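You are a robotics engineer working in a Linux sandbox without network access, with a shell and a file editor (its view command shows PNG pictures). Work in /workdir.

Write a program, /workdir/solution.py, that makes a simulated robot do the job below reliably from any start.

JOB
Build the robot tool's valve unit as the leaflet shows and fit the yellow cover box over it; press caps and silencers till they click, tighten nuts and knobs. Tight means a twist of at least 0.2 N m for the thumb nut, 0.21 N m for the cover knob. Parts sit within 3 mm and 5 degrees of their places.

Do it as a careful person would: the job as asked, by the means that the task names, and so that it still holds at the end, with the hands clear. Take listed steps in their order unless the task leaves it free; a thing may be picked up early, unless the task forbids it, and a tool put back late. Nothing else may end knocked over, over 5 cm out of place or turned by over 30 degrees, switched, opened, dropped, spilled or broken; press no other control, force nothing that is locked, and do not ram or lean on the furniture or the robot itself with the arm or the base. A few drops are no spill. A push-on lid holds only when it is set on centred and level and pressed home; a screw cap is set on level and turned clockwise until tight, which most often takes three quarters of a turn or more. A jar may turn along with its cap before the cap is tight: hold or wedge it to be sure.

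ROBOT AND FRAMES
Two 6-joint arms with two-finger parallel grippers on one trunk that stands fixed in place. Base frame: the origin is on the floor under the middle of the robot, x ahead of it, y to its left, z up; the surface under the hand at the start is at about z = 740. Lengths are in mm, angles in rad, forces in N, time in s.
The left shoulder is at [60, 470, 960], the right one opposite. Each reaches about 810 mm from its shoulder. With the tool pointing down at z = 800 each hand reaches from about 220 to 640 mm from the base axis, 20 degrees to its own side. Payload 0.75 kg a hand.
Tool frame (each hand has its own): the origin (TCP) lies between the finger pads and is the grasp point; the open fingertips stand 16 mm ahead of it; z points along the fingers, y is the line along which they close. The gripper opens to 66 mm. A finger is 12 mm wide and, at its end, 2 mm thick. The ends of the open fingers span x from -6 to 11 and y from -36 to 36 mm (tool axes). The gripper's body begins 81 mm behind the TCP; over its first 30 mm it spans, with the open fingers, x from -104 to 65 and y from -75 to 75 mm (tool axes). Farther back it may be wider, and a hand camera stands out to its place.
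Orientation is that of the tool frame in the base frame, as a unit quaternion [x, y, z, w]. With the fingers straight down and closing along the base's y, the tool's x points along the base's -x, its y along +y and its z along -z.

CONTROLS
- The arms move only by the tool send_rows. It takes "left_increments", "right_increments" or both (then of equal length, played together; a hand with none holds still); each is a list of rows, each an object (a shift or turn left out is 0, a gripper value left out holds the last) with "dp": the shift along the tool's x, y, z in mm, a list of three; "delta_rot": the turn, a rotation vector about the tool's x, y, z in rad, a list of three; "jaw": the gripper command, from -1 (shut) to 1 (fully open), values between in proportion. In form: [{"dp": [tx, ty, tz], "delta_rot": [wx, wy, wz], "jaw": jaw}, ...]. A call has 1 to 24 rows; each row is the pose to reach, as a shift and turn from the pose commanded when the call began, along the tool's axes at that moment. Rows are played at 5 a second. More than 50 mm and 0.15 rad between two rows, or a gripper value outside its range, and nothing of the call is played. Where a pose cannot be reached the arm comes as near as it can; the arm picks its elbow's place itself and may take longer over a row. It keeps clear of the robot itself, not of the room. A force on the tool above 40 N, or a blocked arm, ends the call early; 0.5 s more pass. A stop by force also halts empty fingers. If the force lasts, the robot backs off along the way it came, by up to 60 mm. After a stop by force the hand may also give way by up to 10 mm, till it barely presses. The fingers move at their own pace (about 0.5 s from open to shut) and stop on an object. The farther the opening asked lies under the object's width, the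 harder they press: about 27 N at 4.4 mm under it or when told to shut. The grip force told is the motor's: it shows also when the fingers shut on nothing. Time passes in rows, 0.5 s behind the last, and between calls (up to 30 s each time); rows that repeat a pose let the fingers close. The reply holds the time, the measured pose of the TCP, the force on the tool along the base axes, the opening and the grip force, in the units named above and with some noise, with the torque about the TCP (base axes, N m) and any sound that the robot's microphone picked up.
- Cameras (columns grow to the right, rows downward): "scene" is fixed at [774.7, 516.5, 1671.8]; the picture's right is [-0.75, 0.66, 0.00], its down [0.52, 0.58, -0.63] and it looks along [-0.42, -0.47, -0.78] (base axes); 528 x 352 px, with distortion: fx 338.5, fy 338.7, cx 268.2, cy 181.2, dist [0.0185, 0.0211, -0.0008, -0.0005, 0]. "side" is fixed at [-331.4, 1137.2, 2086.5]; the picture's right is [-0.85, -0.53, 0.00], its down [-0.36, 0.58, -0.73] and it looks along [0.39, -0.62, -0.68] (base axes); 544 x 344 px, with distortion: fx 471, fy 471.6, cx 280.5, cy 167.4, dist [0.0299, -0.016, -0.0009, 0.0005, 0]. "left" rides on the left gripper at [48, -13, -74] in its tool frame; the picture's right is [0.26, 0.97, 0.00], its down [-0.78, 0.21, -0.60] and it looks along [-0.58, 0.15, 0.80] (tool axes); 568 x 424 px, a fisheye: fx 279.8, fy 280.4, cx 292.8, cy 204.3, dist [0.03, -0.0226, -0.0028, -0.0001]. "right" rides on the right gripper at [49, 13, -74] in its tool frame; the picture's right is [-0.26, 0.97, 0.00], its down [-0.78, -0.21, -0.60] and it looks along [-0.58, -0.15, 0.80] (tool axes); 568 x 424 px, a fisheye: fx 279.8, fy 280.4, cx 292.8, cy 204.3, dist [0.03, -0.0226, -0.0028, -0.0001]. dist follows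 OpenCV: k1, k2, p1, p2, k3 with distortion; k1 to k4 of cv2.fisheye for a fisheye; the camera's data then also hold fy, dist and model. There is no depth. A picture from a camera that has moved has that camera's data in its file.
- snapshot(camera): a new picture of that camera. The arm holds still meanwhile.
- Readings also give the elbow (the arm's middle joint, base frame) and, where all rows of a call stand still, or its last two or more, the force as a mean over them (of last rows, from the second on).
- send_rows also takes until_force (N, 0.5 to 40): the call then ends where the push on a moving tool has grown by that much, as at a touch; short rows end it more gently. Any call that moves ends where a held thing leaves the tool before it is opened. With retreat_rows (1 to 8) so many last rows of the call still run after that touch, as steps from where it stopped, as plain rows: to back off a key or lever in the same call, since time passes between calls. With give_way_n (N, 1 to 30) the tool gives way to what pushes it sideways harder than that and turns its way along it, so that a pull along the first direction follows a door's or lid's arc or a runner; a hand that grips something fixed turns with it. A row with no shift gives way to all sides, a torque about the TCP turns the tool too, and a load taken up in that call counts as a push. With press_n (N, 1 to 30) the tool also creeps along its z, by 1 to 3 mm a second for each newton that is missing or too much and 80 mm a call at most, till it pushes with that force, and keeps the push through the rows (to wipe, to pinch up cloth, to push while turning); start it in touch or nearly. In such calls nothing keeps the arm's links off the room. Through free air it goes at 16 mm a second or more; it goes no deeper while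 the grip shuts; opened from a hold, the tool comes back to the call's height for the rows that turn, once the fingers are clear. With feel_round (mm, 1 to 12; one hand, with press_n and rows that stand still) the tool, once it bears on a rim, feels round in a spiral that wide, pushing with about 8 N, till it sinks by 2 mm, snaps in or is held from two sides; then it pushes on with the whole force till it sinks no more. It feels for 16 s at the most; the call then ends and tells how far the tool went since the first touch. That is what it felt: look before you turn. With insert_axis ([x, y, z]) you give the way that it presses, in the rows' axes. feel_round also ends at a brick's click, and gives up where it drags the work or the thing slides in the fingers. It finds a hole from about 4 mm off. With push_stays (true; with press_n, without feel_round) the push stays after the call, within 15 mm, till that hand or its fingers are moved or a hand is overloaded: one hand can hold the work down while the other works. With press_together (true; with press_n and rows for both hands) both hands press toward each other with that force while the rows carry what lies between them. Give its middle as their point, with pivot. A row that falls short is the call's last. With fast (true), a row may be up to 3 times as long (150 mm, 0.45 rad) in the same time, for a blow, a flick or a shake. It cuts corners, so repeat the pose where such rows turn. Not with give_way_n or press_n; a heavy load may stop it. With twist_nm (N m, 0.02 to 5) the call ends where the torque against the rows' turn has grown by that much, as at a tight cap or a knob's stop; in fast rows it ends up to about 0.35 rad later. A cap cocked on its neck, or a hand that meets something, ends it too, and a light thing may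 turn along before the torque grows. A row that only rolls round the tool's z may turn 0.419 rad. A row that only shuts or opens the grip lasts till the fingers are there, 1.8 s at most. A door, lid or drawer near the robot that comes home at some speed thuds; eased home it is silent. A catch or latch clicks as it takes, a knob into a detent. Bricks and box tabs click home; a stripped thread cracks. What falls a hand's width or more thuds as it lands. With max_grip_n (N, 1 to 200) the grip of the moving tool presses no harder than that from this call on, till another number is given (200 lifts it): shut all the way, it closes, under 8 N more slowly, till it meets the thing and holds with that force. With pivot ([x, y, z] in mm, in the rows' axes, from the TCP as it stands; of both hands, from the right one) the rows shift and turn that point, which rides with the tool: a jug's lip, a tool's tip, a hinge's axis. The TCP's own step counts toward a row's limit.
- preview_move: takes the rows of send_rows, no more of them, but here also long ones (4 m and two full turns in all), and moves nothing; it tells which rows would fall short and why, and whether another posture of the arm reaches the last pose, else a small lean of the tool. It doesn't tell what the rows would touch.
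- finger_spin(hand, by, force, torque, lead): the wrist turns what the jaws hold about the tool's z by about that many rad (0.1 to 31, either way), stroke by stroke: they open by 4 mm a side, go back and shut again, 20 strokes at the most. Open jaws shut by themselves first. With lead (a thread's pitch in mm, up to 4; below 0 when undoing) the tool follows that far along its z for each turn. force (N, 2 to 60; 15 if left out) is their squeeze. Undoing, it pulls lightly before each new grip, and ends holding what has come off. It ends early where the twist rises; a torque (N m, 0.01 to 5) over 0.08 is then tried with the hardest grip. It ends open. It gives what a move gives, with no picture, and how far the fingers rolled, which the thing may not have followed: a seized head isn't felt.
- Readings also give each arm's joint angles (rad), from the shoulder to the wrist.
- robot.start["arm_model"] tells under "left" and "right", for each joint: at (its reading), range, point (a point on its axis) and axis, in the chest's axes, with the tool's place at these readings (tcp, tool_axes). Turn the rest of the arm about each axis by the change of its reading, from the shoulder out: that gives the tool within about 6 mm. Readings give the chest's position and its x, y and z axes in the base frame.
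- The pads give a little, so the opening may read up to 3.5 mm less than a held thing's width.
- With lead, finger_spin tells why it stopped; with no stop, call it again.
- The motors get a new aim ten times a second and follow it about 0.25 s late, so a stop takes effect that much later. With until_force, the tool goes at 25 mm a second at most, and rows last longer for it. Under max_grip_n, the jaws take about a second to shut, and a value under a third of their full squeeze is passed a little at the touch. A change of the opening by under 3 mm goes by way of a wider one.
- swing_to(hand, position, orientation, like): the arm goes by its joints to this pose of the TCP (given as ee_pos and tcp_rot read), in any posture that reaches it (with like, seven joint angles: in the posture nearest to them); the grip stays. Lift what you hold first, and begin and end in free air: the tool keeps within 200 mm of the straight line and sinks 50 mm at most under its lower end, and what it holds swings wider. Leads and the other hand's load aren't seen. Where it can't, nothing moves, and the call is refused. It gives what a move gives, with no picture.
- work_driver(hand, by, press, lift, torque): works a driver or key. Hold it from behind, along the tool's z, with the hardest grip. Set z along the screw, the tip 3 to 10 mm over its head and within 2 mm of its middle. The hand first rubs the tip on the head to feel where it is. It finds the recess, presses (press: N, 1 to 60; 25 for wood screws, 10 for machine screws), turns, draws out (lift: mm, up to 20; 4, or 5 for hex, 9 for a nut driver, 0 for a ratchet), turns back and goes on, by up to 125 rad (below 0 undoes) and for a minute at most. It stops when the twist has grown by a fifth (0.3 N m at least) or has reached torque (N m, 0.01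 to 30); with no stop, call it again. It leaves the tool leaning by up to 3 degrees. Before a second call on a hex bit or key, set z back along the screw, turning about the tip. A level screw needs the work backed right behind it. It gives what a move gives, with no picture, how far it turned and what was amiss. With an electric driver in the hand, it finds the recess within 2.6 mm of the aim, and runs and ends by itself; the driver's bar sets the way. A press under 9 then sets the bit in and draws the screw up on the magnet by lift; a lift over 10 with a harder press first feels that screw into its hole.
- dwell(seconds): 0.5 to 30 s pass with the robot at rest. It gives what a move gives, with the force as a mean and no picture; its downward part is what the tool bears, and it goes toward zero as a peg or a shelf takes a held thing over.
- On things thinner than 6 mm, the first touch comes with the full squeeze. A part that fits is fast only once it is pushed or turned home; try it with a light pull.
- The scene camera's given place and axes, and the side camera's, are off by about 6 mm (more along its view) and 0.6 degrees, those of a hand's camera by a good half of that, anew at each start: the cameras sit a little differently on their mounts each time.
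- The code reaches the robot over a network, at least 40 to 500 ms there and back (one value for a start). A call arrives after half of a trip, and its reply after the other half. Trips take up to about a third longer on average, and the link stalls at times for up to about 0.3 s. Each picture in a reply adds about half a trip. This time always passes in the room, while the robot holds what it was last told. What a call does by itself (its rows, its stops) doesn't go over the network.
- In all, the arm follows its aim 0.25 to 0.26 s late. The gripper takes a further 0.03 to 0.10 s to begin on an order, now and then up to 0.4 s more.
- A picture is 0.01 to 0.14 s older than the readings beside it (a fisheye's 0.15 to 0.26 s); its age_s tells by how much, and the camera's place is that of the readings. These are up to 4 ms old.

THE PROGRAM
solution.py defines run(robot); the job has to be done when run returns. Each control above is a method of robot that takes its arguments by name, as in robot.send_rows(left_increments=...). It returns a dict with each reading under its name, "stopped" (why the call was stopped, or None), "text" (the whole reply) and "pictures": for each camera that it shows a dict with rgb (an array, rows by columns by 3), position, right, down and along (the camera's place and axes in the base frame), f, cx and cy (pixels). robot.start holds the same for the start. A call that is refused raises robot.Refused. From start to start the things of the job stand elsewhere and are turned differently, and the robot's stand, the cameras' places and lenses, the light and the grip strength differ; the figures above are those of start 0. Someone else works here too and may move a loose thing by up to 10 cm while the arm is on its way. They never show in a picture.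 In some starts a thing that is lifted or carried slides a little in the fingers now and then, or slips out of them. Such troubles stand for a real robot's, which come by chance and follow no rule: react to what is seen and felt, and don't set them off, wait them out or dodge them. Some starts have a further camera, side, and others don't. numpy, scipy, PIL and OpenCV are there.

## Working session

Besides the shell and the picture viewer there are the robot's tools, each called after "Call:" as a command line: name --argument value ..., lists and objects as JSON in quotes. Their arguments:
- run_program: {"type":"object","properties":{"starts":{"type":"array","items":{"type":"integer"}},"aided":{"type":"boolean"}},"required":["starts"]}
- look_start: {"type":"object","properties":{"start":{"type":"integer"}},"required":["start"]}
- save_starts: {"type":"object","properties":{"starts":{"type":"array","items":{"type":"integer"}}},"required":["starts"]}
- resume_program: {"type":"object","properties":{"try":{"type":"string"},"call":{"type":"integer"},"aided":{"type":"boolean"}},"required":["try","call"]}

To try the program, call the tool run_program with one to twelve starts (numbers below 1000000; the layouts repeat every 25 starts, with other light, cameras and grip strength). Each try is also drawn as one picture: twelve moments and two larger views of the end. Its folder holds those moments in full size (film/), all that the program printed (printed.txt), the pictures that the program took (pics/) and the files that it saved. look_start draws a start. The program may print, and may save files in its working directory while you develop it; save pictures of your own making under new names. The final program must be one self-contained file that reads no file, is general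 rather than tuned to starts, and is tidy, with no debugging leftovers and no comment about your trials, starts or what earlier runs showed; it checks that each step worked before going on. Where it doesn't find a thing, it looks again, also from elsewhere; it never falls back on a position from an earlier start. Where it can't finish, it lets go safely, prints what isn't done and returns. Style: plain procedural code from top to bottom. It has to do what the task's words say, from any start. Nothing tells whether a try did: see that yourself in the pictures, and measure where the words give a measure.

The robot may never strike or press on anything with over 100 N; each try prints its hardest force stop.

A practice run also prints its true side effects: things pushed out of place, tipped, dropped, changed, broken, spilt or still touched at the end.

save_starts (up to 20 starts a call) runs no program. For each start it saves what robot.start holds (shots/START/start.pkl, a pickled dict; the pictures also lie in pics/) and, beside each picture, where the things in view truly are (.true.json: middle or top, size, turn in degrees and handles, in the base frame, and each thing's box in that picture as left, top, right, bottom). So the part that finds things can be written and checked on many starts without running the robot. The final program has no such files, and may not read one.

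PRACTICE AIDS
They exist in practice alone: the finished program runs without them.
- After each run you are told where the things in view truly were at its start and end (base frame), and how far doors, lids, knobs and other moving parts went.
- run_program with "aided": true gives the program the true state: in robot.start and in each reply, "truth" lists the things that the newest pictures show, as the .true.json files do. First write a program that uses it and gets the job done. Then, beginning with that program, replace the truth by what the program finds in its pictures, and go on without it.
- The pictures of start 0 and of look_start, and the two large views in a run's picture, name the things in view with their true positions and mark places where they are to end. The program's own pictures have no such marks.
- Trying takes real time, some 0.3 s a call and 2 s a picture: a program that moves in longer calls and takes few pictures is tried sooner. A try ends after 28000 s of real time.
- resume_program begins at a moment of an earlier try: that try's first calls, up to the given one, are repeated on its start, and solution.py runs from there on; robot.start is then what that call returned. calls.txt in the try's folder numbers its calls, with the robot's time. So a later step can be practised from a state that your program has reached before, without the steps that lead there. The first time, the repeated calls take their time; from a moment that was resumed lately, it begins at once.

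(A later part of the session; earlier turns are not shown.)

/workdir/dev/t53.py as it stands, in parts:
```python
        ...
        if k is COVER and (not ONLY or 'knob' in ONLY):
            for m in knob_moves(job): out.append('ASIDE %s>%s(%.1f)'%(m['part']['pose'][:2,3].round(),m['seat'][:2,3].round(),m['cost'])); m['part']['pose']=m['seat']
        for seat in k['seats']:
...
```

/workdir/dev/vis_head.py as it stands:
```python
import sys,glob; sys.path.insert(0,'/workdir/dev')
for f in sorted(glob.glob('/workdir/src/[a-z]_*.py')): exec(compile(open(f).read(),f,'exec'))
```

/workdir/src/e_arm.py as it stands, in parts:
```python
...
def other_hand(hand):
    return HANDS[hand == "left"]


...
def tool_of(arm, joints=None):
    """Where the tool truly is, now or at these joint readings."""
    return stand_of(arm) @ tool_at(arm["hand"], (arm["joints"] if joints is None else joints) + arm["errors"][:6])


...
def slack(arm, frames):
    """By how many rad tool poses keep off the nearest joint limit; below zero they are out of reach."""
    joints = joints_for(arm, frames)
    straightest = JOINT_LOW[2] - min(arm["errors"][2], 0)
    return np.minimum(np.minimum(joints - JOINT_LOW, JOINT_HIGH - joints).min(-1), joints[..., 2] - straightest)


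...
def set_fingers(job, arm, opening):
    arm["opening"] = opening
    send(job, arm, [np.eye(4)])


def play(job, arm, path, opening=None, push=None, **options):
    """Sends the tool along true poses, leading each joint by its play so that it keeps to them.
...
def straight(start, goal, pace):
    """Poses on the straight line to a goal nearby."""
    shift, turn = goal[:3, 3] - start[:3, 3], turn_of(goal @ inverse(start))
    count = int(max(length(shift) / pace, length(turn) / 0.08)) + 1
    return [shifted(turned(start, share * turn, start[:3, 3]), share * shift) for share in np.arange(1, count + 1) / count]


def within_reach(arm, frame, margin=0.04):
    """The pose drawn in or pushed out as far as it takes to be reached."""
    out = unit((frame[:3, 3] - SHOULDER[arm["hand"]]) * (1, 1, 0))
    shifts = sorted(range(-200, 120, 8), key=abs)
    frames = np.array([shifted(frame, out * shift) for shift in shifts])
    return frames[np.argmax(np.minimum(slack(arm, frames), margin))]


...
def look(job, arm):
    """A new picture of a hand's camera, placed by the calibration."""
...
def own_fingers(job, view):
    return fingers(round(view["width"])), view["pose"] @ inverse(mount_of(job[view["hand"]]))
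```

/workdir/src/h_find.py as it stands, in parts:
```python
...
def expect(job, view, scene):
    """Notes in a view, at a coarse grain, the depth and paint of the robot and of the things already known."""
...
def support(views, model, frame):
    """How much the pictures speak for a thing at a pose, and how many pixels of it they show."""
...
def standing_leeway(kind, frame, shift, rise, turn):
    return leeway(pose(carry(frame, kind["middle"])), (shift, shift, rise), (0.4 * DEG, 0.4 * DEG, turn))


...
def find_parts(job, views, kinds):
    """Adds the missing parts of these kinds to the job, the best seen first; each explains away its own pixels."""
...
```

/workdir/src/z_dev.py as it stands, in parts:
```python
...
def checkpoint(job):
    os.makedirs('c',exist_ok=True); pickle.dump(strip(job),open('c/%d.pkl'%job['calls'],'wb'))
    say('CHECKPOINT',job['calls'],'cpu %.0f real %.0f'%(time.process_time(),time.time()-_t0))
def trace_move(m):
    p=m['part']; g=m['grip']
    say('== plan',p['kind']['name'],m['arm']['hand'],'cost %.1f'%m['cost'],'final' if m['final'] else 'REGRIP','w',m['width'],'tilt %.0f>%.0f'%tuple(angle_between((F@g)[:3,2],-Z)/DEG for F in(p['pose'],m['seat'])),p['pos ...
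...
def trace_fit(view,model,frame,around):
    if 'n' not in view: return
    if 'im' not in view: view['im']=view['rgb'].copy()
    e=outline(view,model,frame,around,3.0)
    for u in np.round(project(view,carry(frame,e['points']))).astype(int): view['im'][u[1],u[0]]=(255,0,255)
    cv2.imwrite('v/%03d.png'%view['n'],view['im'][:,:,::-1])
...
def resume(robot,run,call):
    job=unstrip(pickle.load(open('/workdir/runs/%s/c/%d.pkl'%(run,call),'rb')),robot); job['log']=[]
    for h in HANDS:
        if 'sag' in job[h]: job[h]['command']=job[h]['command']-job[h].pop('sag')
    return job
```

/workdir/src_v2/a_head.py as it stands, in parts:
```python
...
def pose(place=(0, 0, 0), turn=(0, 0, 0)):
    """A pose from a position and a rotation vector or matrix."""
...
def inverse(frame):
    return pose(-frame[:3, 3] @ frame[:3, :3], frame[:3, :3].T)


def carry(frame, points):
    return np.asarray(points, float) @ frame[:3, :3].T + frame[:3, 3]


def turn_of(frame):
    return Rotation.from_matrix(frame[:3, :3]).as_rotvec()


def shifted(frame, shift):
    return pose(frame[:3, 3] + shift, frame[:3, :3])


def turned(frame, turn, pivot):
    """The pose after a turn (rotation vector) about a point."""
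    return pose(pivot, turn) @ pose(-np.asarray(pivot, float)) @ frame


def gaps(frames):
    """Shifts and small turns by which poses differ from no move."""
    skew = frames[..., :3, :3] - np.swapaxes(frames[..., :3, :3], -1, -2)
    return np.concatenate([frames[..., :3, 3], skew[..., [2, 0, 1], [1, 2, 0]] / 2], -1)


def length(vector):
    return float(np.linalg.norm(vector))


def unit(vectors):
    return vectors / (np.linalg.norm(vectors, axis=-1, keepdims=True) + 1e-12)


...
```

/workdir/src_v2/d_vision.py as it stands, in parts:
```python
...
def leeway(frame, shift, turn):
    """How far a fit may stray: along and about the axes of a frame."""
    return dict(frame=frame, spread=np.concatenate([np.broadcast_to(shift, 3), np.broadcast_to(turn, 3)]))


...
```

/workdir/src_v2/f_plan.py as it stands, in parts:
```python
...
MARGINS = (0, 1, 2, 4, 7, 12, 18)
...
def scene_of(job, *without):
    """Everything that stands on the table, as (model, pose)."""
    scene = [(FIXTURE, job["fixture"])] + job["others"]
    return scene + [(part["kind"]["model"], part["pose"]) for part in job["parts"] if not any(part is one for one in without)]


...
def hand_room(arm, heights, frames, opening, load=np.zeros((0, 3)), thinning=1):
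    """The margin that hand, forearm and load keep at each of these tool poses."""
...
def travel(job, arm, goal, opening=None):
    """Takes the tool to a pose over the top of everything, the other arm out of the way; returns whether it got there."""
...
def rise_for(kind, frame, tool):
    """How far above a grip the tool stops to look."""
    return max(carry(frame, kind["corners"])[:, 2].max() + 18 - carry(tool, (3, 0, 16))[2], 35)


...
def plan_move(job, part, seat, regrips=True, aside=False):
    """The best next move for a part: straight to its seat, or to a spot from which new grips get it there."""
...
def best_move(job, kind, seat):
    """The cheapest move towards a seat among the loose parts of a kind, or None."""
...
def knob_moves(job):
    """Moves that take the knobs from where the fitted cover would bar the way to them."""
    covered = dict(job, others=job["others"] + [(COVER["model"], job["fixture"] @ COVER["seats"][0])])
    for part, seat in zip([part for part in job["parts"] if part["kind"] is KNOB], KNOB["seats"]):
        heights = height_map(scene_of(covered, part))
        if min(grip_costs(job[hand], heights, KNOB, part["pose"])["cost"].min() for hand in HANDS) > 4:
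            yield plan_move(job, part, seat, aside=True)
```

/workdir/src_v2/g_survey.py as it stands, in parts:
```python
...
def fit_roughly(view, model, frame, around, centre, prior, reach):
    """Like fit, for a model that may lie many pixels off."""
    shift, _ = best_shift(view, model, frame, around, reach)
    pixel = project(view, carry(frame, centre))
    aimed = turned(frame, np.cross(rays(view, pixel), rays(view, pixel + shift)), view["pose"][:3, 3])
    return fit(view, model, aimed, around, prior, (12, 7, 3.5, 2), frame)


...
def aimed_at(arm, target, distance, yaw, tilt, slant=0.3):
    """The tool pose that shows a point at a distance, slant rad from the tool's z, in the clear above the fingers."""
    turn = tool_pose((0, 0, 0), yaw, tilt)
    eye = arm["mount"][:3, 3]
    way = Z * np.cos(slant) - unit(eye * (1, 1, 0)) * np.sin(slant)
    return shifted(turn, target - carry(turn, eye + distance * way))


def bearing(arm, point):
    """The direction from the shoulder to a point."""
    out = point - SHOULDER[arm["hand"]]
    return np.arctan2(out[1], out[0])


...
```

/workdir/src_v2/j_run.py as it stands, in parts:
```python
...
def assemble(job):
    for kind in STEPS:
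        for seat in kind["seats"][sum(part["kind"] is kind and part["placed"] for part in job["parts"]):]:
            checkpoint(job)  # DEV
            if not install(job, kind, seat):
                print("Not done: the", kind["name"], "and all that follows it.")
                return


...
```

```bash
cd /workdir; cat > src/i_handle.py <<'E'

# ------------------------------------------------------------------ seeing from close by

def fit_part(job, view, part, prior, reach, frame):
    around = [own_fingers(job, view)] + scene_of(job, part)
    found = fit_roughly(view, part["kind"]["model"], frame, around, part["kind"]["middle"], prior, reach)
    say("   fit", part["kind"]["name"], "%.2f" % found["share"], found["count"], gaps(inverse(prior["frame"]) @ found["pose"] @ inverse(frame) @ prior["frame"]) / UNITS, np.sqrt(np.diag(found["doubt"])) / UNITS)  # DEV
    trace_fit(view, part["kind"]["model"], found["pose"], around)  # DEV
    return found


def sight_part(job, view, part):
    """Measures a loose part anew; returns whether it is there."""
    kind = part["kind"]
    turning = len(kind["turns"]) < 24 or part["pose"][2, 2] < 0.9
    found = fit_part(job, view, part, standing_leeway(kind, part["pose"], 6, 1.2, 6 * DEG if turning else 0.001), 24, part["pose"])
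    expect(job, view, scene_of(job, part))
    backing = support([view], kind["model"], found["pose"])
    say("   support %.2f" % (backing["total"] / (backing["area"] + 1)), backing["area"])  # DEV
    if found["share"] < 0.35 or backing["total"] < 0.3 * backing["area"]:
        return False
    part["pose"] = found["pose"]
    return True


def sight_held(job, view, arm):
    """Measures how a part sits in the hand, in a picture of either hand's camera."""
    part, own = arm["held"], view["hand"] == arm["hand"]
    tool = own_fingers(job, view)[1] if own else tool_of(arm)
    prior = leeway(tool @ pose(PAD), (1.0, 0.7, 1.2) if own else 3, np.array([1.2, 3, 1.2]) * DEG)
    found = fit_part(job, view, part, prior, 12, tool @ part["as_taken"])
    if found["share"] < 0.6 or found["strayed"] > 4:
        prior = leeway(tool @ pose(PAD), (5, 1.0, 5) if own else 6, np.array([2, 12, 2]) * DEG)
        slid = fit_part(job, view, part, prior, 36, tool @ part["as_taken"])
        if slid["share"] > found["share"] + 0.05:
            found, part["as_taken"] = slid, inverse(tool) @ slid["pose"]
    if found["share"] > 0.4:
        part["in_hand"] = inverse(tool) @ found["pose"]
    part["pose"] = tool @ part["in_hand"]


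def fixture_shift(job, view):
    """By what this very picture shows the fixture to be off."""
    around = [own_fingers(job, view)] + scene_of(job)[1:]
    prior = leeway(pose(view["pose"][:3, 3]), 2.5, 0.3 * DEG)
    found = fit_roughly(view, FIXTURE, job["fixture"], around, (0, 0, DECK), prior, 12)
    say("   fixture", "%.2f" % found["share"], found["count"], gaps(inverse(prior["frame"]) @ found["pose"] @ inverse(job["fixture"]) @ prior["frame"]) / UNITS, np.sqrt(np.diag(found["doubt"])) / UNITS)  # DEV
    trace_fit(view, FIXTURE, found["pose"], around)  # DEV
    return found["pose"] @ inverse(job["fixture"]) if found["share"] > 0.45 and found["count"] > 60 else np.eye(4)


def sits_right(job, view, part):
    """Whether a part that was let go is in its place; where it is not, notes its pose."""
    shift = fixture_shift(job, view)
    seat = shift @ part["pose"]
    prior = leeway(pose(carry(seat, part["kind"]["middle"])), 4, 5 * DEG)
    found = fit_part(job, view, part, prior, 24, seat)
    off = gaps(inverse(prior["frame"]) @ found["pose"] @ inverse(seat) @ prior["frame"])
    sure = np.maximum(abs(off) - np.sqrt(np.diag(found["doubt"])), 0)
    if found["share"] > 0.45 and length(sure[:3]) < 2.5 and length(sure[3:5] if part["kind"]["round"] else sure[3:]) < 4 * DEG:
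        return True
    part["pose"] = inverse(shift) @ found["pose"]
    return False


def search(job, arm, part):
    say("   LOST", part["kind"]["name"])  # DEV
    job["parts"] = [each for each in job["parts"] if each is not part]
    views = []
    for yaw in (0, -0.6, 0.6):
        goal = aimed_at(arm, part["pose"][:3, 3], 330, bearing(arm, part["pose"][:3, 3]) + yaw, 0)
        if travel(job, arm, within_reach(arm, goal), OPEN):
            views.append(look(job, arm))
    for view in views:
        expect(job, view, scene_of(job))
    find_parts(job, views, (part["kind"],))


# ------------------------------------------------------------------ taking a part

def come_down(job, arm, goal, height, tolerance, opening=None):
    """Down to a height above a pose, again and again till it is right above it."""
    end = shifted(goal, Z * height)
    for _ in range(5):
        top = shifted(end, Z * max((tool_of(arm) - end)[2, 3], 4))
        play(job, arm, straight(tool_of(arm), top, 10) + straight(top, end, 10), opening)
        if length((tool_of(arm) - end)[:2, 3]) < tolerance and abs((tool_of(arm) - end)[2, 3]) < 2:
            break


def lower(job, arm, goal, pace, push):
    """Straight down from right above the goal, to end there with a push; returns the reply."""
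    path = straight(shifted(goal, Z * (tool_of(arm) - goal)[2, 3]), goal, pace)
    return play(job, arm, path + [goal] * 2, push=[0] * len(path) + [push] * 2)


def rise(job, arm, height):
    goal = within_reach(arm, shifted(tool_of(arm), Z * height), 0.01)
    play(job, arm, straight(tool_of(arm), goal, 12))


def let_go(job, arm, opening, height):
    """Stops pushing, opens the fingers and draws them up."""
    arm["held"] = None
    play(job, arm, [tool_of(arm)], push=0)
    set_fingers(job, arm, opening)
    rise(job, arm, height)


def viewpoint(arm, kind, frame, tool):
    """The pose above a grip from which the camera sees the whole part."""
    behind = carry(inverse(tool) @ frame, kind["corners"])[:, 0].max()
    hover = shifted(tool, Z * rise_for(kind, frame, tool))
    return within_reach(arm, shifted(hover, (unit(tool[:3, 0] * (1, 1, 0)) + Z) * max(behind - 45, 0)), 0.02)


def pick(job, move):
    """Takes a part; returns whether the hand holds it."""
    arm, part = move["arm"], move["part"]
    kind, planned = part["kind"], part["pose"]
    if not travel(job, arm, viewpoint(arm, kind, planned, planned @ move["grip"]), OPEN):
        return False
    if not sight_part(job, look(job, arm), part):
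        search(job, arm, part)
        return False
    change = gaps(inverse(planned) @ part["pose"])
    if length(change[:3]) > 9 or length(change[3:]) > 12 * DEG:
        return False
    tool = part["pose"] @ move["grip"]
    come_down(job, arm, tool, rise_for(kind, part["pose"], tool) - 14, 1.6, move["opening"])
    play(job, arm, straight(shifted(tool, Z * (tool_of(arm) - tool)[2, 3]), tool, 7))
    if length((tool_of(arm) - tool)[:3, 3]) > 1.8:
        play(job, arm, [tool], push=0)
    off = gaps(pose(-PAD) @ inverse(tool_of(arm)) @ tool @ pose(PAD))
    set_fingers(job, arm, 0)
    if not -4.5 < arm["width"] - move["width"] < 3:
        let_go(job, arm, move["opening"], 45)
        return False
    in_hand = pose(PAD + off[:3] * (1, 0, 1), Y * off[4]) @ pose(-PAD) @ inverse(move["grip"])
    arm["held"] = part
    part.update(in_hand=in_hand, as_taken=in_hand, width=arm["width"])
    rise(job, arm, 30)
    return True


# ------------------------------------------------------------------ fitting a part

PROBES = ((0, 0), (0, 0), (1.5, 0), (-1.5, 0), (0, 1.5), (0, -1.5))


def height_over(arm, seat):
    return (tool_of(arm) @ arm["held"]["in_hand"] - seat)[2, 3]


def aim_at_seat(job, move, eye):
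    """Looks at the held part and the fixture; returns the seat as that picture shows it."""
    view = look(job, eye)
    sight_held(job, view, move["arm"])
    return fixture_shift(job, view) @ move["seat"]


def seat_part(job, move):
    """Lowers the held part into its seat, aiming anew where it sticks; returns that seat if it went in."""
    arm, part = move["arm"], move["part"]
    kind = part["kind"]
    for probe in PROBES:
        above = shifted(move["seat"] @ inverse(part["in_hand"]), Z * (kind["entry"] + 11))
        play(job, arm, straight(tool_of(arm), above, 8))
        seat = aim_at_seat(job, move, arm)
        goal = shifted(seat @ inverse(part["in_hand"]), (*probe, 0))
        come_down(job, arm, goal, kind["entry"] + 2.5, 0.6)
        stage = max(kind["entry"] - 6, 0) * (kind["entry"] > 12 or kind["fixing"] == "screw")
        heard = lower(job, arm, shifted(goal, Z * stage), 3, 4)["text"]
        say("   left", (tool_of(arm) - goal)[:3, 3])  # DEV
        if kind["fixing"] == "screw":
            return seat
        if stage and height_over(arm, seat) < kind["entry"] - 3:
            heard += lower(job, arm, goal, 5, 4)["text"]
            say("   left", (tool_of(arm) - goal)[:3, 3])  # DEV
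        for force in (12, 22):
            if kind["fixing"] == "click" and "snap" not in heard and height_over(arm, seat) < kind["entry"] - 2.5:
                heard += play(job, arm, [goal] * 3, push=force)["text"]
                say("   left", (tool_of(arm) - goal)[:3, 3])  # DEV
        if "snap" in heard if kind["fixing"] == "click" else height_over(arm, seat) < 3:
            return seat
    return None


PITCH = 1.25


def tighten(job, move, seat):
    """Screws the held part down, stroke by stroke, till the twist stops the hand twice running; returns whether it did."""
    arm, part = move["arm"], move["part"]
    start, total, stops = shifted(seat @ inverse(part["in_hand"]), Z * height_over(arm, seat)), 0.0, 0
    while total < 50:
        path = [turned(start, -Z * angle, seat[:3, 3]) for angle in np.linspace(0, move["stroke"], int(move["stroke"] / 0.12) + 2)[1:]]
        reply = play(job, arm, path, push=3, twist_nm=0.3)
        done = int(np.argmin([length(turn_of(inverse(step) @ tool_of(arm))) for step in path]))
        total += move["stroke"] * (done + 1) / len(path)
        say("   stroke", done + 1, len(path), "total %.1f" % total, "height %.1f" % height_over(arm, seat))  # DEV
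        stops = stops + 1 if reply["stopped"] else 0
        if stops == 2:
            return True
        start = shifted(seat @ move["grip"], Z * 2.5)
        set_fingers(job, arm, move["release"])
        play(job, arm, [turned(start, -Z * angle, seat[:3, 3]) for angle in np.linspace(move["stroke"] * (done + 1) / len(path), 0, done // 3 + 2)], fast=True)
        if length((tool_of(arm) - start)[:3, 3]) > 1.2:
            play(job, arm, [start])
        set_fingers(job, arm, 0)
        part["in_hand"] = inverse(tool_of(arm)) @ shifted(seat, Z * 2.5)
    return False


def watch(job, arm):
    """Brings the free hand's camera to where it sees the fixture under the cover; returns whether it got there."""
    eye, middle = job[other_hand(arm["hand"])], carry(job["fixture"], (12, 0, 70))
    goals = np.array([aimed_at(eye, middle, distance, bearing(eye, middle) + yaw * DEG, tilt * DEG, 0.35)
                      for yaw in (0, 15, -15, 30, -30, 50, -50) for tilt in (45, 35, 55) for distance in (340, 380, 300, 430)])
    goals = goals[slack(eye, goals) > 0.08]
    goals = goals[hand_room(eye, heights_for(job, eye), goals, OPEN) == MARGINS[-1]]
    return any(travel(job, eye, goal, OPEN) for goal in goals[:4])


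def seat_cover(job, move):
    """Lowers the cover over the unit as the other hand's camera shows them; returns the seat if it got there."""
    arm, part = move["arm"], move["part"]
    sight_held(job, look(job, arm), arm)
    eye = job[other_hand(arm["hand"])] if watch(job, arm) else arm
    for probe in PROBES:
        for _ in range(5):
            seat = aim_at_seat(job, move, eye)
            miss = (carry(part["pose"], COVER["corners"]) - carry(seat, COVER["corners"]))[:, :2]
            say("   miss %.1f" % abs(miss).max(), "height %.1f" % height_over(arm, seat))  # DEV
            goal = shifted(seat @ inverse(part["in_hand"]), (*probe, 0))
            settled = height_over(arm, seat) < 30 and abs(miss).max() < 2.5
            come_down(job, arm, goal, 21, 0.7)
            if settled:
                break
        lower(job, arm, goal, 3, 5)
        seat = aim_at_seat(job, move, eye)
        say("   height %.1f" % height_over(arm, seat))  # DEV
        if height_over(arm, seat) < 3:
            return seat
        rise(job, arm, 26 - height_over(arm, seat))
    return None


def put(job, move):
    """Sets the held part down where the move ends; returns whether the hand is rid of it."""
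    arm, part = move["arm"], move["part"]
    kind, goal = part["kind"], move["seat"] @ inverse(part["in_hand"])
    if not travel(job, arm, shifted(goal, Z * (kind["approach"] if move["final"] else 26))):
        return False
    eye = arm
    if move["final"]:
        seat = seat_cover(job, move) if kind is COVER else seat_part(job, move)
        if seat is None:
            rise(job, arm, kind["approach"] - height_over(arm, move["seat"]))
            return False
        part["placed"] = kind["fixing"] != "screw" or tighten(job, move, seat)
    else:
        sight_held(job, look(job, arm), arm)
        goal = move["seat"] @ inverse(part["in_hand"])
        come_down(job, arm, goal, 5, 3)
        lower(job, arm, goal, 3, 4)
    part["pose"] = move["seat"]
    let_go(job, arm, move["release"], rise_for(kind, part["pose"], goal))
    if move["final"] and kind["fixing"] == "set":
        eye = job[other_hand(arm["hand"])]
        part["placed"] = sits_right(job, look(job, arm if eye["parked"] else eye), part)
    return True


def make_move(job, move, seat):
    """Takes a part and sets it down; where it does not go in, it is set aside, and where it slips, it is looked for."""
    arm, part = move["arm"], move["part"]
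    trace_move(move)  # DEV
    try:
        if pick(job, move) and not put(job, move):
            aside = plan_move(job, part, seat, aside=True)
            trace_move(aside)  # DEV
            if not (np.isfinite(aside["cost"]) and put(job, aside)):
                put(job, dict(move, seat=move["origin"], final=False))
    except Slipped:
        say("   SLIPPED")  # DEV
        part["pose"], arm["held"] = tool_of(arm) @ part["in_hand"], None
        part["pose"][2, 3] = TABLE_Z
        search(job, arm, part)


def install(job, kind, seat):
    """Brings a part of a kind to a seat, by way of the table where it needs a new grip; returns whether it is fitted."""
    for _ in range(8):
        move = best_move(job, kind, seat)
        if move is None:
            return False
        make_move(job, move, seat)
        if move["part"]["placed"]:
            return True
    return False
E
python - <<'E'
p='/workdir/src/f_plan.py'; s=open(p).read()
s=s.replace('final=end == 0, opening','origin=part["pose"], final=end == 0, opening')
s=s.replace('''            yield plan_move(job, part, seat, aside=True)''','''            yield plan_move(job, part, seat, aside=True), seat''')
open(p,'w').write(s)
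p='/workdir/dev/t53.py'; s=open(p).read()
s=s.replace("for m in knob_moves(job):","for m,_ in knob_moves(job):")
open(p,'w').write(s)
p='/workdir/src/j_run.py'; s=open(p).read()
s=s.replace('''    for kind in STEPS:
''','''    for kind in STEPS:
        if kind is COVER:
            for move, seat in knob_moves(job):
                if np.isfinite(move["cost"]):
                    make_move(job, move, seat)
''')
open(p,'w').write(s)
E
cat > solution.py <<'E'
exec(open('/workdir/dev/vis_head.py').read())
def run(robot):
    job=resume(robot,'012_start0',195)
    for seat in NUT['seats']:
        checkpoint(job); install(job,NUT,seat)
E
python -c "exec(open('solution.py').read())"
```

```text
(no output)
```

Call:
resume_program --try "012_start0" --call 195

```text
start 0: the program ran to its end; ended at 653 s after 105 calls; force stops 0; side effects: none; picture: runs/014_start0/film.png
truly, at the start (base frame, mm): air valve middle [545.0, -11.0, 774.0], turned -130.0 degrees; solenoid coil middle [209.0, 3.0, 752.0], turned 105.0 degrees; air valve middle [367.0, 374.0, 774.0], turned -144.0 degrees; solenoid coil middle [223.0, 234.0, 752.0], turned -164.0 degrees; air valve middle [613.0, 276.0, 774.0], turned 99.0 degrees; solenoid coil middle [342.0, 482.0, 752.0], turned -179.0 degrees; blanking block middle [569.0, 144.0, 758.0], turned 178.0 degrees; clamp bar middle [283.0, 192.0, 756.0], turned -97.0 degrees; yellow cover middle [327.0, -505.0, 815.0], turned -174.0 degrees; coil cap middle [366.0, 122.0, 746.0], turned 164.0 degrees; coil cap middle [220.0, -119.0, 746.0], turned -138.0 degrees; coil cap middle [217.0, -56.0, 746.0], turned -119.0 degrees; thumb nut middle [264.0, 43.0, 747.0], turned 176.0 degrees; exhaust silencer middle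 [312.0, 346.0, 759.0], turned 125.0 degrees; cover knob middle [510.0, -334.0, 749.0], turned 81.0 degrees; thumb nut middle [426.0, -303.0, 747.0], turned -157.0 degrees
truly, at the end (base frame, mm): air valve middle [386.0, -89.0, 822.0], turned -90.0 degrees; solenoid coil middle [209.0, 3.0, 752.0], turned 105.0 degrees; air valve middle [382.0, -2.0, 814.0], turned -90.0 degrees; solenoid coil middle [223.0, 234.0, 752.0], turned -164.0 degrees; air valve middle [382.0, -34.0, 814.0], turned -91.0 degrees; solenoid coil middle [342.0, 482.0, 752.0], turned -179.0 degrees; blanking block middle [382.0, -66.0, 798.0], turned 90.0 degrees; clamp bar middle [366.0, -48.0, 834.0], turned 91.0 degrees; yellow cover middle [327.0, -505.0, 815.0], turned -174.0 degrees; coil cap middle [366.0, 122.0, 746.0], turned 164.0 degrees; coil cap middle [220.0, -119.0, 746.0], turned -138.0 degrees; coil cap middle [217.0, -56.0, 746.0], turned -119.0 degrees; thumb nut middle [366.0, 26.0, 829.0], turned 163.0 degrees; exhaust silencer middle [433.0, -18.0, 797.0], turned 94.0 degrees; cover knob middle [510.0, -334.0, 749.0], turned 81.0 degrees; thumb nut middle [375.0, 20.0, 844.0], turned 32.0 degrees
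```

```bash
cd /workdir; cut -c1-260 runs/014_start0/trace.txt | head -150
```

```text
CHECKPOINT 195 cpu 2 real 328
== plan thumb nut left cost 1.8 final w 26 tilt 0>0 [265.  43. 740.] [367.  26. 824.] 42.0 36.0 stroke 315
  #196 t=386 l 20 pick/travel [266.   43.2 797.7] off [1.  0.1 2.7] 0.4 deg F [ 1. -3.  5.] Tz 0.03 w 65.5 g 0.1   
  #197 picture 46 left
   fit thumb nut 0.70 24 [-0.25  0.63 -0.22  0.    0.    0.  ] [0.43 0.33 1.04 0.4  0.4  0.06]
   support 2.82 2772.0
  #198 t=387 l  3 pick/come_down [264.8  43.3 781.7] off [ 0.1 -0.5  1. ] 0.3 deg F [ 1. -3.  4.] Tz -0.02 w 41.7 g 0.0   
  #199 t=389 l  4 make_move/pick [264.7  44.2 759.2] off [-0.1  0.5 -0.6] 0.1 deg F [-0. -2.  4.] Tz 0.04 w 41.7 g 0.1   
  #200 t=390 l  1 ke_move/pick/set_fingers [264.2  43.8 758.9] off [-0.6  0.1 -0.9] 0.2 deg F [ 1. -2.  4.] Tz -0.05 w 24.9 g 27.0   
  #201 t=391 l  3 pick/rise [264.2  43.8 786.2] off [ 0.  -0.  -2.6] 0.4 deg F [ 0. -1. -9.] Tz -0.01 w 24.9 g 26.7   
  #202 t=396 l 23 put/travel [367.   27.4 874. ] off [-0.3  1.2 -0.7] 0.3 deg F [-7. 10.  0.] Tz -0.05 w 24.9 g 27.7   
  #203 t=398 l  2 put/seat_part [366.9  26.  861.9] off [-0.4 -0.2 -0.9] 0.1 deg F [ 2. -0.  4.] Tz -0.01 w 24.9 g 27.8   
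  #204 picture 47 left
   fit thumb nut 0.35 13 [-0.07  0.11  0.03  0.01  0.12 -0.02] [0.61 0.4  0.82 1.18 2.63 1.2 ]
   fit thumb nut 0.56 20 [-0.71  0.63  0.4  -0.08  1.65 -0.13] [0.7  0.35 1.3  1.82 4.11 1.99]
   fixture 0.70 282 [-0.21 -0.38 -0.15  0.08  0.1   0.03] [0.41 0.47 0.2  0.15 0.11 0.08]
  #205 t=399 l  2 seat_part/come_down [366.5  24.4 854.1] off [-1.3 -0.7 -0.6] 0.4 deg F [-1.  2.  3.] Tz -0.04 w 24.9 g 26.5   
  #206 t=400 l  2 seat_part/come_down [366.4  24.8 853.1] off [-1.4 -0.3 -1.6] 0.4 deg F [-2.  2.  2.] Tz -0.06 w 24.9 g 27.2   
  #207 t=401 l  2 seat_part/come_down [367.4  25.3 852. ] off [-0.4  0.2 -2.7] 0.2 deg F [ 1. -2.  0.] Tz 0.04 w 24.9 g 26.6   
  #208 t=402 l  2 seat_part/come_down [367.5  25.3 851.1] off [-0.3  0.2 -3.6] 0.2 deg F [  7. -10.   2.] Tz 0.0 w 24.9 g 26.6   
  #209 t=403 l  2 seat_part/come_down [366.9  25.7 852.9] off [-0.9  0.6 -1.8] 0.4 deg F [  6. -10.   1.] Tz -0.01 w 24.9 g 26.7   
  #210 t=405 l  5 seat_part/lower [367.5  24.8 848.7] off [-0.3 -0.3  2.5] 0.3 deg F [-3.  3.  7.] Tz 0.01 w 24.9 g 27.2   
   left [-0.33 -0.32  4.85]
  #211 t=411 l 24 put/tighten [367.   26.1 848.3] off [-1.2  0.1 -0.4] 150.9 deg F [  7. -11.  -8.] Tz 0.02 w 24.9 g 27.0 {'twist_nm': 0.3}  
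  #212 t=416 l 22 put/tighten [368.   25.1 848.1] off [-0.2 -0.9 -0.6] 0.1 deg F [-11.  15.  -2.] Tz 0.11 w 24.4 g 26.9 {'twist_nm': 0.3}  
   stroke 46 46 total 5.5 height 4.2
  #213 t=418 l  1 put/tighten/set_fingers [368.3  24.8 847.9] off [ 0.1 -1.2 -0.8] 0.1 deg F [ 6. -8.  1.] Tz -0.03 w 35.8 g 0.1   
  #214 t=422 l 17 put/tighten [367.7  24.2 851. ] off [ 0.7 -1.8  4.5] 0.5 deg F [-8. 10.  0.] Tz -0.04 w 35.8 g 0.1 {'fast': True}  
  #215 t=423 l  1 put/tighten [367.1  24.7 847.7] off [ 0.1 -1.4  1.2] 0.3 deg F [ 3. -3.  5.] Tz 0.05 w 35.8 g 0.1   
  #216 t=424 l  1 put/tighten/set_fingers [367.4  25.  847.4] off [ 0.4 -1.1  0.9] 0.5 deg F [-4.  6.  4.] Tz 0.05 w 24.9 g 26.6   
  #217 t=429 l 24 put/tighten [367.1  25.8 847.2] off [ 0.1 -0.3  0.7] 150.6 deg F [ 10. -14.  -1.] Tz 0.0 w 24.9 g 26.8 {'twist_nm': 0.3}  
  #218 t=434 l 22 put/tighten [367.6  25.4 846.8] off [ 0.6 -0.7  0.3] 0.5 deg F [-11.  15.   2.] Tz 0.04 w 24.9 g 26.3 {'twist_nm': 0.3}  
   stroke 46 46 total 11.0 height 1.9
  #219 t=436 l  1 put/tighten/set_fingers [368.1  24.7 846.6] off [ 1.1 -1.4  0.2] 0.5 deg F [ 6. -9.  2.] Tz -0.01 w 35.7 g 0.1   
  #220 t=440 l 17 put/tighten [365.9  25.2 847.4] off [-1.1 -0.9  0.9] 0.6 deg F [-9. 14. -1.] Tz 0.01 w 35.7 g 0.0 {'fast': True}  
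  #221 t=441 l  1 put/tighten [368.   25.9 847.4] off [ 1.  -0.2  0.9] 0.3 deg F [  7. -12.  -3.] Tz 0.0 w 35.7 g 0.0   
  #222 t=442 l  1 put/tighten/set_fingers [367.1  25.8 847.6] off [ 0.2 -0.3  1.1] 0.3 deg F [  6. -10.   1.] Tz 0.02 w 25.0 g 27.2   
  #223 t=448 l 24 put/tighten [367.3  25.3 847.1] off [ 0.3 -0.8  0.7] 151.0 deg F [ 2. -4.  0.] Tz 0.01 w 25.0 g 26.4 {'twist_nm': 0.3}  
  #224 t=453 l 22 put/tighten [367.   25.6 846.5] off [ 0.  -0.5  0. ] 0.5 deg F [ 0. -2.  7.] Tz 0.08 w 25.0 g 27.1 {'twist_nm': 0.3}  
   stroke 46 46 total 16.5 height 1.4
  #225 t=454 l  1 put/tighten/set_fingers [367.3  25.1 846.5] off [ 0.3 -1.  -0. ] 0.3 deg F [ 6. -9.  1.] Tz -0.02 w 35.7 g 0.0   
  #226 t=458 l 17 put/tighten [367.2  25.1 848.4] off [ 0.2 -1.   1.9] 0.1 deg F [-3.  5.  2.] Tz -0.01 w 35.7 g 0.1 {'fast': True}  
  #227 t=459 l  1 put/tighten [367.2  25.1 848.3] off [ 0.2 -1.   1.8] 0.2 deg F [ 3. -5.  2.] Tz -0.02 w 35.7 g 0.1   
  #228 t=460 l  1 put/tighten/set_fingers [367.4  25.3 848.2] off [ 0.4 -0.8  1.7] 0.2 deg F [ 4. -6.  2.] Tz 0.05 w 24.7 g 27.2   
  #229 t=466 l 24 put/tighten [366.8  25.8 848. ] off [-0.2 -0.3  1.6] 151.0 deg F [ 3. -4. -3.] Tz 0.04 w 24.7 g 27.2 {'twist_nm': 0.3}  
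  #230 t=471 l 22 put/tighten [367.4  25.5 847.4] off [ 0.4 -0.6  0.9] 0.5 deg F [-3.  5.  4.] Tz 0.04 w 24.7 g 27.1 {'twist_nm': 0.3}  
   stroke 46 46 total 22.0 height 1.7
  #231 t=473 l  1 put/tighten/set_fingers [367.7  25.1 847.2] off [ 0.7 -1.   0.8] 0.6 deg F [ 5. -8.  2.] Tz -0.02 w 35.7 g 0.0   
  #232 t=477 l 17 put/tighten [366.1  25.1 846.7] off [-0.9 -1.   0.2] 0.6 deg F [-3.  5.  2.] Tz -0.05 w 35.7 g 0.0 {'fast': True}  
  #233 t=478 l  1 put/tighten [366.9  27.1 844.1] off [-0.1  1.  -2.3] 0.4 deg F [ 12. -18.  -3.] Tz -0.03 w 35.7 g 0.1   
  #234 t=479 l  1 put/tighten/set_fingers [366.9  27.2 844.4] off [-0.1  1.1 -2.1] 0.5 deg F [  7. -10.  -1.] Tz 0.01 w 24.8 g 27.2   
  #235 t=485 l 24 put/tighten [368.   24.7 844.1] off [ 1.  -1.4 -2.3] 158.2 deg F [ 5. -7. -3.] Tz 0.08 w 25.0 g 27.2 {'twist_nm': 0.3}  
  #236 t=490 l 23 put/tighten [366.2  26.2 843.4] off [-0.8  0.1 -3.1] 0.4 deg F [ 3. -4.  4.] Tz 0.01 w 25.0 g 27.4 {'twist_nm': 0.3}  
   stroke 46 46 total 27.5 height 1.5
  #237 t=492 l  1 put/tighten/set_fingers [366.4  25.8 843.3] off [-0.6 -0.3 -3.1] 0.2 deg F [  6. -10.   2.] Tz 0.0 w 35.6 g 0.1   
  #238 t=496 l 17 put/tighten [366.   24.  848.5] off [-0.9 -2.1  2. ] 0.2 deg F [-9. 12.  2.] Tz 0.0 w 35.6 g 0.1 {'fast': True}  
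  #239 t=497 l  1 put/tighten [365.9  26.7 845.3] off [-1.1  0.6 -1.2] 0.2 deg F [ 4. -6.  2.] Tz 0.04 w 35.6 g 0.1   
  #240 t=498 l  1 put/tighten/set_fingers [366.7  27.6 844.7] off [-0.3  1.5 -1.8] 0.2 deg F [ 1. -2.  3.] Tz 0.01 w 24.7 g 27.2   
  #241 t=503 l 24 put/tighten [367.7  24.4 844.4] off [ 0.7 -1.7 -2. ] 150.8 deg F [  7. -10.  -7.] Tz -0.02 w 24.3 g 27.0 {'twist_nm': 0.3}  
  #242 t=508 l 22 put/tighten [365.8  26.1 844. ] off [-1.2  0.  -2.5] 0.7 deg F [-9. 13.  0.] Tz 0.01 w 24.3 g 27.5 {'twist_nm': 0.3}  
   stroke 46 46 total 33.0 height 1.8
  #243 t=510 l  1 put/tighten/set_fingers [366.2  25.6 843.9] off [-0.8 -0.5 -2.6] 0.6 deg F [ 7. -9.  2.] Tz -0.01 w 36.4 g 0.1   
  #244 t=514 l 17 put/tighten [366.4  23.8 849.2] off [-0.6 -2.2  2.7] 0.3 deg F [-2.  1.  2.] Tz 0.01 w 36.4 g 0.0 {'fast': True}  
  #245 t=515 l  1 put/tighten [366.9  24.9 848.7] off [-0.1 -1.2  2.2] 0.2 deg F [ 12. -19.  -2.] Tz -0.02 w 36.4 g 0.1   
  #246 t=516 l  1 put/tighten/set_fingers [367.3  25.3 848.7] off [ 0.3 -0.8  2.2] 0.4 deg F [  6. -10.  -1.] Tz -0.09 w 24.2 g 27.2   
  #247 t=524 l 24 put/tighten [366.4  26.2 847.8] off [-0.6  0.1  1.3] 157.7 deg F [ 1. -1.  0.] Tz 0.01 w 23.5 g 26.9 {'twist_nm': 0.3}  
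  #248 t=529 l 23 put/tighten [368.4  24.8 847.5] off [ 1.4 -1.3  1.1] 0.8 deg F [-8. 12.  0.] Tz 0.1 w 23.5 g 26.8 {'twist_nm': 0.3}  
   stroke 46 46 total 38.5 height 1.4
  #249 t=531 l  1 put/tighten/set_fingers [368.8  24.7 847.5] off [ 1.8 -1.4  1.1] 0.8 deg F [ 6. -8.  3.] Tz -0.02 w 36.1 g 0.1   
  #250 t=535 l 17 put/tighten [366.6  24.5 849.2] off [-0.3 -1.6  2.7] 0.4 deg F [-10.  16.  -0.] Tz 0.0 w 36.1 g 0.1 {'fast': True}  
  #251 t=536 l  1 put/tighten [366.4  24.9 846.7] off [-0.6 -1.2  0.2] 0.2 deg F [-0. -0.  3.] Tz 0.04 w 36.1 g 0.0   
  #252 t=536 l  1 put/tighten/set_fingers [367.4  25.5 846.4] off [ 0.4 -0.6 -0. ] 0.1 deg F [  7. -10.   6.] Tz -0.01 w 23.4 g 26.8   
  #253 t=542 l 24 put/tighten [366.9  25.8 845.7] off [-0.1 -0.3 -0.7] 150.6 deg F [ 10. -14.  -2.] Tz 0.02 w 23.6 g 27.2 {'twist_nm': 0.3}  
  #254 t=547 l 22 put/tighten [367.7  25.3 845.6] off [ 0.7 -0.8 -0.8] 0.4 deg F [-10.  15.   2.] Tz 0.1 w 23.5 g 26.9 {'twist_nm': 0.3}  
   stroke 46 46 total 44.0 height 1.7
  #255 t=549 l  1 put/tighten/set_fingers [368.   24.8 845.5] off [ 1.  -1.3 -0.9] 0.3 deg F [ 6. -8.  2.] Tz -0.02 w 36.3 g 0.1   
  #256 t=553 l 17 put/tighten [366.7  24.9 846.6] off [-0.3 -1.2  0.1] 0.6 deg F [-2.  3.  1.] Tz -0.05 w 36.3 g 0.0 {'fast': True}  
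  #257 t=554 l  1 put/tighten/set_fingers [367.6  25.4 846.6] off [ 0.6 -0.7  0.1] 0.4 deg F [-4.  6. -0.] Tz 0.0 w 23.5 g 26.8   
  #258 t=561 l 24 put/tighten [366.9  25.7 846.1] off [-0.1 -0.4 -0.4] 151.3 deg F [  8. -12.  -7.] Tz 0.01 w 23.5 g 27.1 {'twist_nm': 0.3}  
  #259 t=566 l 22 put/tighten [367.6  25.5 845.6] off [ 0.6 -0.6 -0.8] 1.1 deg F [ 7. -9.  4.] Tz 0.06 w 23.4 g 27.0 {'twist_nm': 0.3}  
   stroke 46 46 total 49.5 height 1.6
  #260 t=567 l  1 put/tighten/set_fingers [367.9  25.  845.5] off [ 0.9 -1.1 -0.9] 1.1 deg F [ 7. -9.  1.] Tz -0.01 w 36.1 g 0.0   
  #261 t=571 l 17 put/tighten [366.4  24.2 849.2] off [-0.6 -1.9  2.7] 0.3 deg F [-4.  4.  1.] Tz 0.0 w 36.1 g 0.1 {'fast': True}  
  #262 t=572 l  1 put/tighten [366.7  26.3 846.7] off [-0.2  0.2  0.2] 0.4 deg F [ 3. -5.  3.] Tz 0.06 w 36.1 g 0.1   
  #263 t=573 l  1 put/tighten/set_fingers [366.8  27.  845.9] off [-0.1  0.9 -0.6] 0.4 deg F [  8. -13.   7.] Tz 0.04 w 23.2 g 26.7   
  #264 t=580 l 24 put/tighten [366.3  26.8 845.6] off [-0.7  0.7 -0.9] 152.7 deg F [ 10. -15.  -1.] Tz 0.36 w 24.7 g 26.7 {'twist_nm': 0.3}  
  #265 t=584 l 22 put/tighten [379.5  35.6 847.1] off [12.5  9.5  0.7] 71.9 deg F [ 8. -8.  1.] Tz -0.03 w 0.0 g 20.2 {'twist_nm': 0.3} stopped in row 14 (left hand): the held thing left the tool; the commanded pose is now the measured one 
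   SLIPPED
   LOST thumb nut
  #266 t=588 l 18 search/travel [343.   67.1 978.2] off [-1.1  0.6 -2.8] 0.8 deg F [ 12. -16.   2.] Tz -0.04 w 66.0 g 0.0   
  #267 picture 48 left
  #268 t=591 l  7 search/travel [368.5  81.8 982.6] off [1.  0.1 1.6] 0.4 deg F [-10.  14.  -5.] Tz 0.03 w 66.0 g 0.2   
  #269 picture 49 left
  #270 t=594 l 12 search/travel [332.5  40.2 981. ] off [-0.7 -0.4 -0. ] 0.2 deg F [-8. 14. -6.] Tz -0.01 w 66.0 g 0.1   
  #271 picture 50 left
== plan thumb nut right cost 2.8 final w 26 tilt 0>0 [ 428. -303.  740.] [367.  26. 824.] 42.0 36.0 stroke 270
  #272 t=601 l 21 travel/travel [ 287.1  497.7 1006.2] off [-2.9 -2.3 -3.8] 1.9 deg F [8. 0. 4.] Tz 0.01 w 66.0 g 0.0   
  #273 t=605 r 16 pick/travel [ 428.7 -300.3  793.9] off [ 1.1  2.8 -1.1] 0.6 deg F [4. 1. 4.] Tz -0.07 w 64.1 g 0.1   
  #274 picture 51 right
   fit thumb nut 0.66 23 [-0.53 -0.44 -0.12  0.    0.   -0.  ] [0.45 0.29 1.07 0.4  0.4  0.06]
   support 2.97 2799.0
  #275 t=607 r  3 pick/come_down [ 427.  -304.3  781.2] off [-0.1 -0.7  0.3] 0.8 deg F [0. 0. 4.] Tz 0.09 w 42.5 g 0.0   
  #276 t=608 r  4 make_move/pick [ 426.4 -304.2  760.1] off [-0.7 -0.6  0.2] 0.7 deg F [ 1. -0.  4.] Tz -0.06 w 42.5 g 0.1   
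  #277 t=609 r  1 ke_move/pick/set_fingers [ 426.4 -303.7  759.8] off [-0.7 -0.1 -0.1] 0.6 deg F [-4. -2.  5.] Tz 0.12 w 24.8 g 26.9   
  #278 t=610 r  3 pick/rise [ 425.9 -304.3  788.3] off [-0.6 -0.7 -1.5] 0.2 deg F [-2. -1. -8.] Tz -0.09 w 24.8 g 27.1   
  #279 t=616 r 24 put/travel [423.1 -42.1 915.7] off [ 54.9 -68.4  40.2] 37.7 deg F [-17. -19.  -4.] Tz -0.05 w 24.8 g 27.3   
  #280 t=619 r 10 put/travel [369.7  25.  867. ] off [ 1.4 -1.3 -8.5] 1.5 deg F [17. 28.  0.] Tz 0.04 w 24.8 g 26.8   
  #281 t=620 r  1 put/seat_part [370.7  25.3 863.3] off [ 2.4 -1.  -0.3] 0.5 deg F [18. 28. -1.] Tz 0.0 w 24.8 g 26.8   
  #282 picture 52 right
   fit thumb nut 0.36 12 [ 0.05  0.11  0.11 -0.01  0.07 -0.02] [0.58 0.29 0.9  1.18 2.77 1.19]
   fit thumb nut 0.37 13 [-0.29  0.17  0.79 -0.03 -1.41 -0.05] [1.15 0.34 2.07 1.92 5.76 1.98]
   fixture 0.68 171 [ 1.45 -0.26 -0.09  0.08  0.07 -0.06] [0.34 0.38 0.43 0.12 0.17 0.14]
  #283 t=621 r  2 seat_part/come_down [369.6  26.5 858.2] off [-0.   0.2  3. ] 0.3 deg F [2. 5. 4.] Tz 0.02 w 24.8 g 27.4   
  #284 t=622 r  2 seat_part/come_down [369.4  26.1 856.5] off [-0.2 -0.1  1.3] 0.4 deg F [11. 18. 10.] Tz 0.04 w 24.8 g 26.7   
  #285 t=624 r  6 seat_part/lower [369.9  27.1 856. ] off [0.4 0.8 9.3] 0.6 deg F [-10. -15.  15.] Tz 0.02 w 24.8 g 26.8   
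   left [ 0.37  0.83 11.75]
  #286 t=630 r 24 put/tighten [371.9  25.6 856. ] off [ 3.2 -1.5  0.1] 107.9 deg F [3. 2. 5.] Tz 0.01 w 24.8 g 26.9 {'twist_nm': 0.3}  
  #287 t=634 r 16 put/tighten [371.9  24.5 855.9] off [ 3.1 -2.6 -0. ] 0.2 deg F [17. 23.  3.] Tz 0.06 w 24.8 g 26.8 {'twist_nm': 0.3}  
   stroke 40 40 total 4.7 height 11.7
  #288 t=636 r  1 put/tighten/set_fingers [371.7  24.7 856. ] off [ 3.  -2.4  0.1] 0.2 deg F [-2. -2.  1.] Tz -0.03 w 35.9 g 0.1   
  #289 t=639 r 15 put/tighten [367.9  28.3 848.1] off [-0.8  2.1  1.6] 0.4 deg F [-0. -1.  2.] Tz 0.02 w 35.9 g 0.1 {'fast': True}  
  #290 t=640 r  1 put/tighten [369.6  25.4 845.5] off [ 0.9 -0.8 -1. ] 0.4 deg F [15. 23. -1.] Tz 0.0 w 35.9 g 0.1   
  #291 t=641 r  1 put/tighten/set_fingers [369.2  25.8 844.1] off [ 0.5 -0.4 -2.4] 0.6 deg F [18. 28. -0.] Tz -0.03 w 24.0 g 27.2   
  #292 t=642 r 24 put/tighten [372.5  24.3 844.2] off [ 3.7 -2.  -2.3] 101.7 deg F [ 3.  3. -0.] Tz -0.08 w 22.2 g 26.7 {'twist_nm': 0.3} stopped in row 4 (right hand): the torque grew by the amount asked; the commanded pose is now the measured one 
   stroke 2 40 total 4.9 height 2.6
  #293 t=644 r  1 put/tighten/set_fingers [373.   24.2 844.2] off [ 4.2 -2.1 -2.3] 101.4 deg F [-2. -4. -0.] Tz 0.0 w 36.2 g 0.1   
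  #294 t=645 r  2 put/tighten [365.3  28.3 844.1] off [-3.5  2.  -2.4] 0.8 deg F [-0. -1.  2.] Tz -0.01 w 36.2 g 0.1 {'fast': True}  
  #295 t=646 r  1 put/tighten [369.8  25.1 845. ] off [ 1.1 -1.2 -1.5] 0.5 deg F [12. 20. -2.] Tz -0.02 w 36.2 g 0.1   
  #296 t=647 r  1 put/tighten/set_fingers [370.3  25.8 845.2] off [ 1.5 -0.4 -1.3] 0.2 deg F [18. 29. -0.] Tz 0.06 w 23.1 g 26.3   
  #297 t=650 r 24 put/tighten [374.   20.3 844.7] off [ 5.3 -6.  -1.8] 125.7 deg F [-5. -9.  1.] Tz -0.05 w 21.1 g 26.8 {'twist_nm': 0.3} stopped in row 7 (right hand): the torque grew by the amount asked; the commanded pose is now the measured one 
   stroke 5 40 total 5.5 height 2.0
  #298 t=651 r  1 put/let_go [374.1  20.4 844.7] off [ 0.1  0.1 -0. ] 0.2 deg F [-1.  0. -0.] Tz -0.01 w 21.1 g 26.9   
  #299 t=652 r  1 put/let_go/set_fingers [373.9  20.5 844.6] off [-0.1  0.2 -0.1] 0.2 deg F [ 1.  2. -0.] Tz 0.03 w 36.2 g 0.1   
  #300 t=653 r  3 let_go/rise [373.1  19.2 874.4] off [-0.8 -1.3 -5.2] 0.8 deg F [ 1.  0. -7.] Tz -0.01 w 36.2 g 0.0   
CHECKPOINT 300 cpu 11 real 749
```

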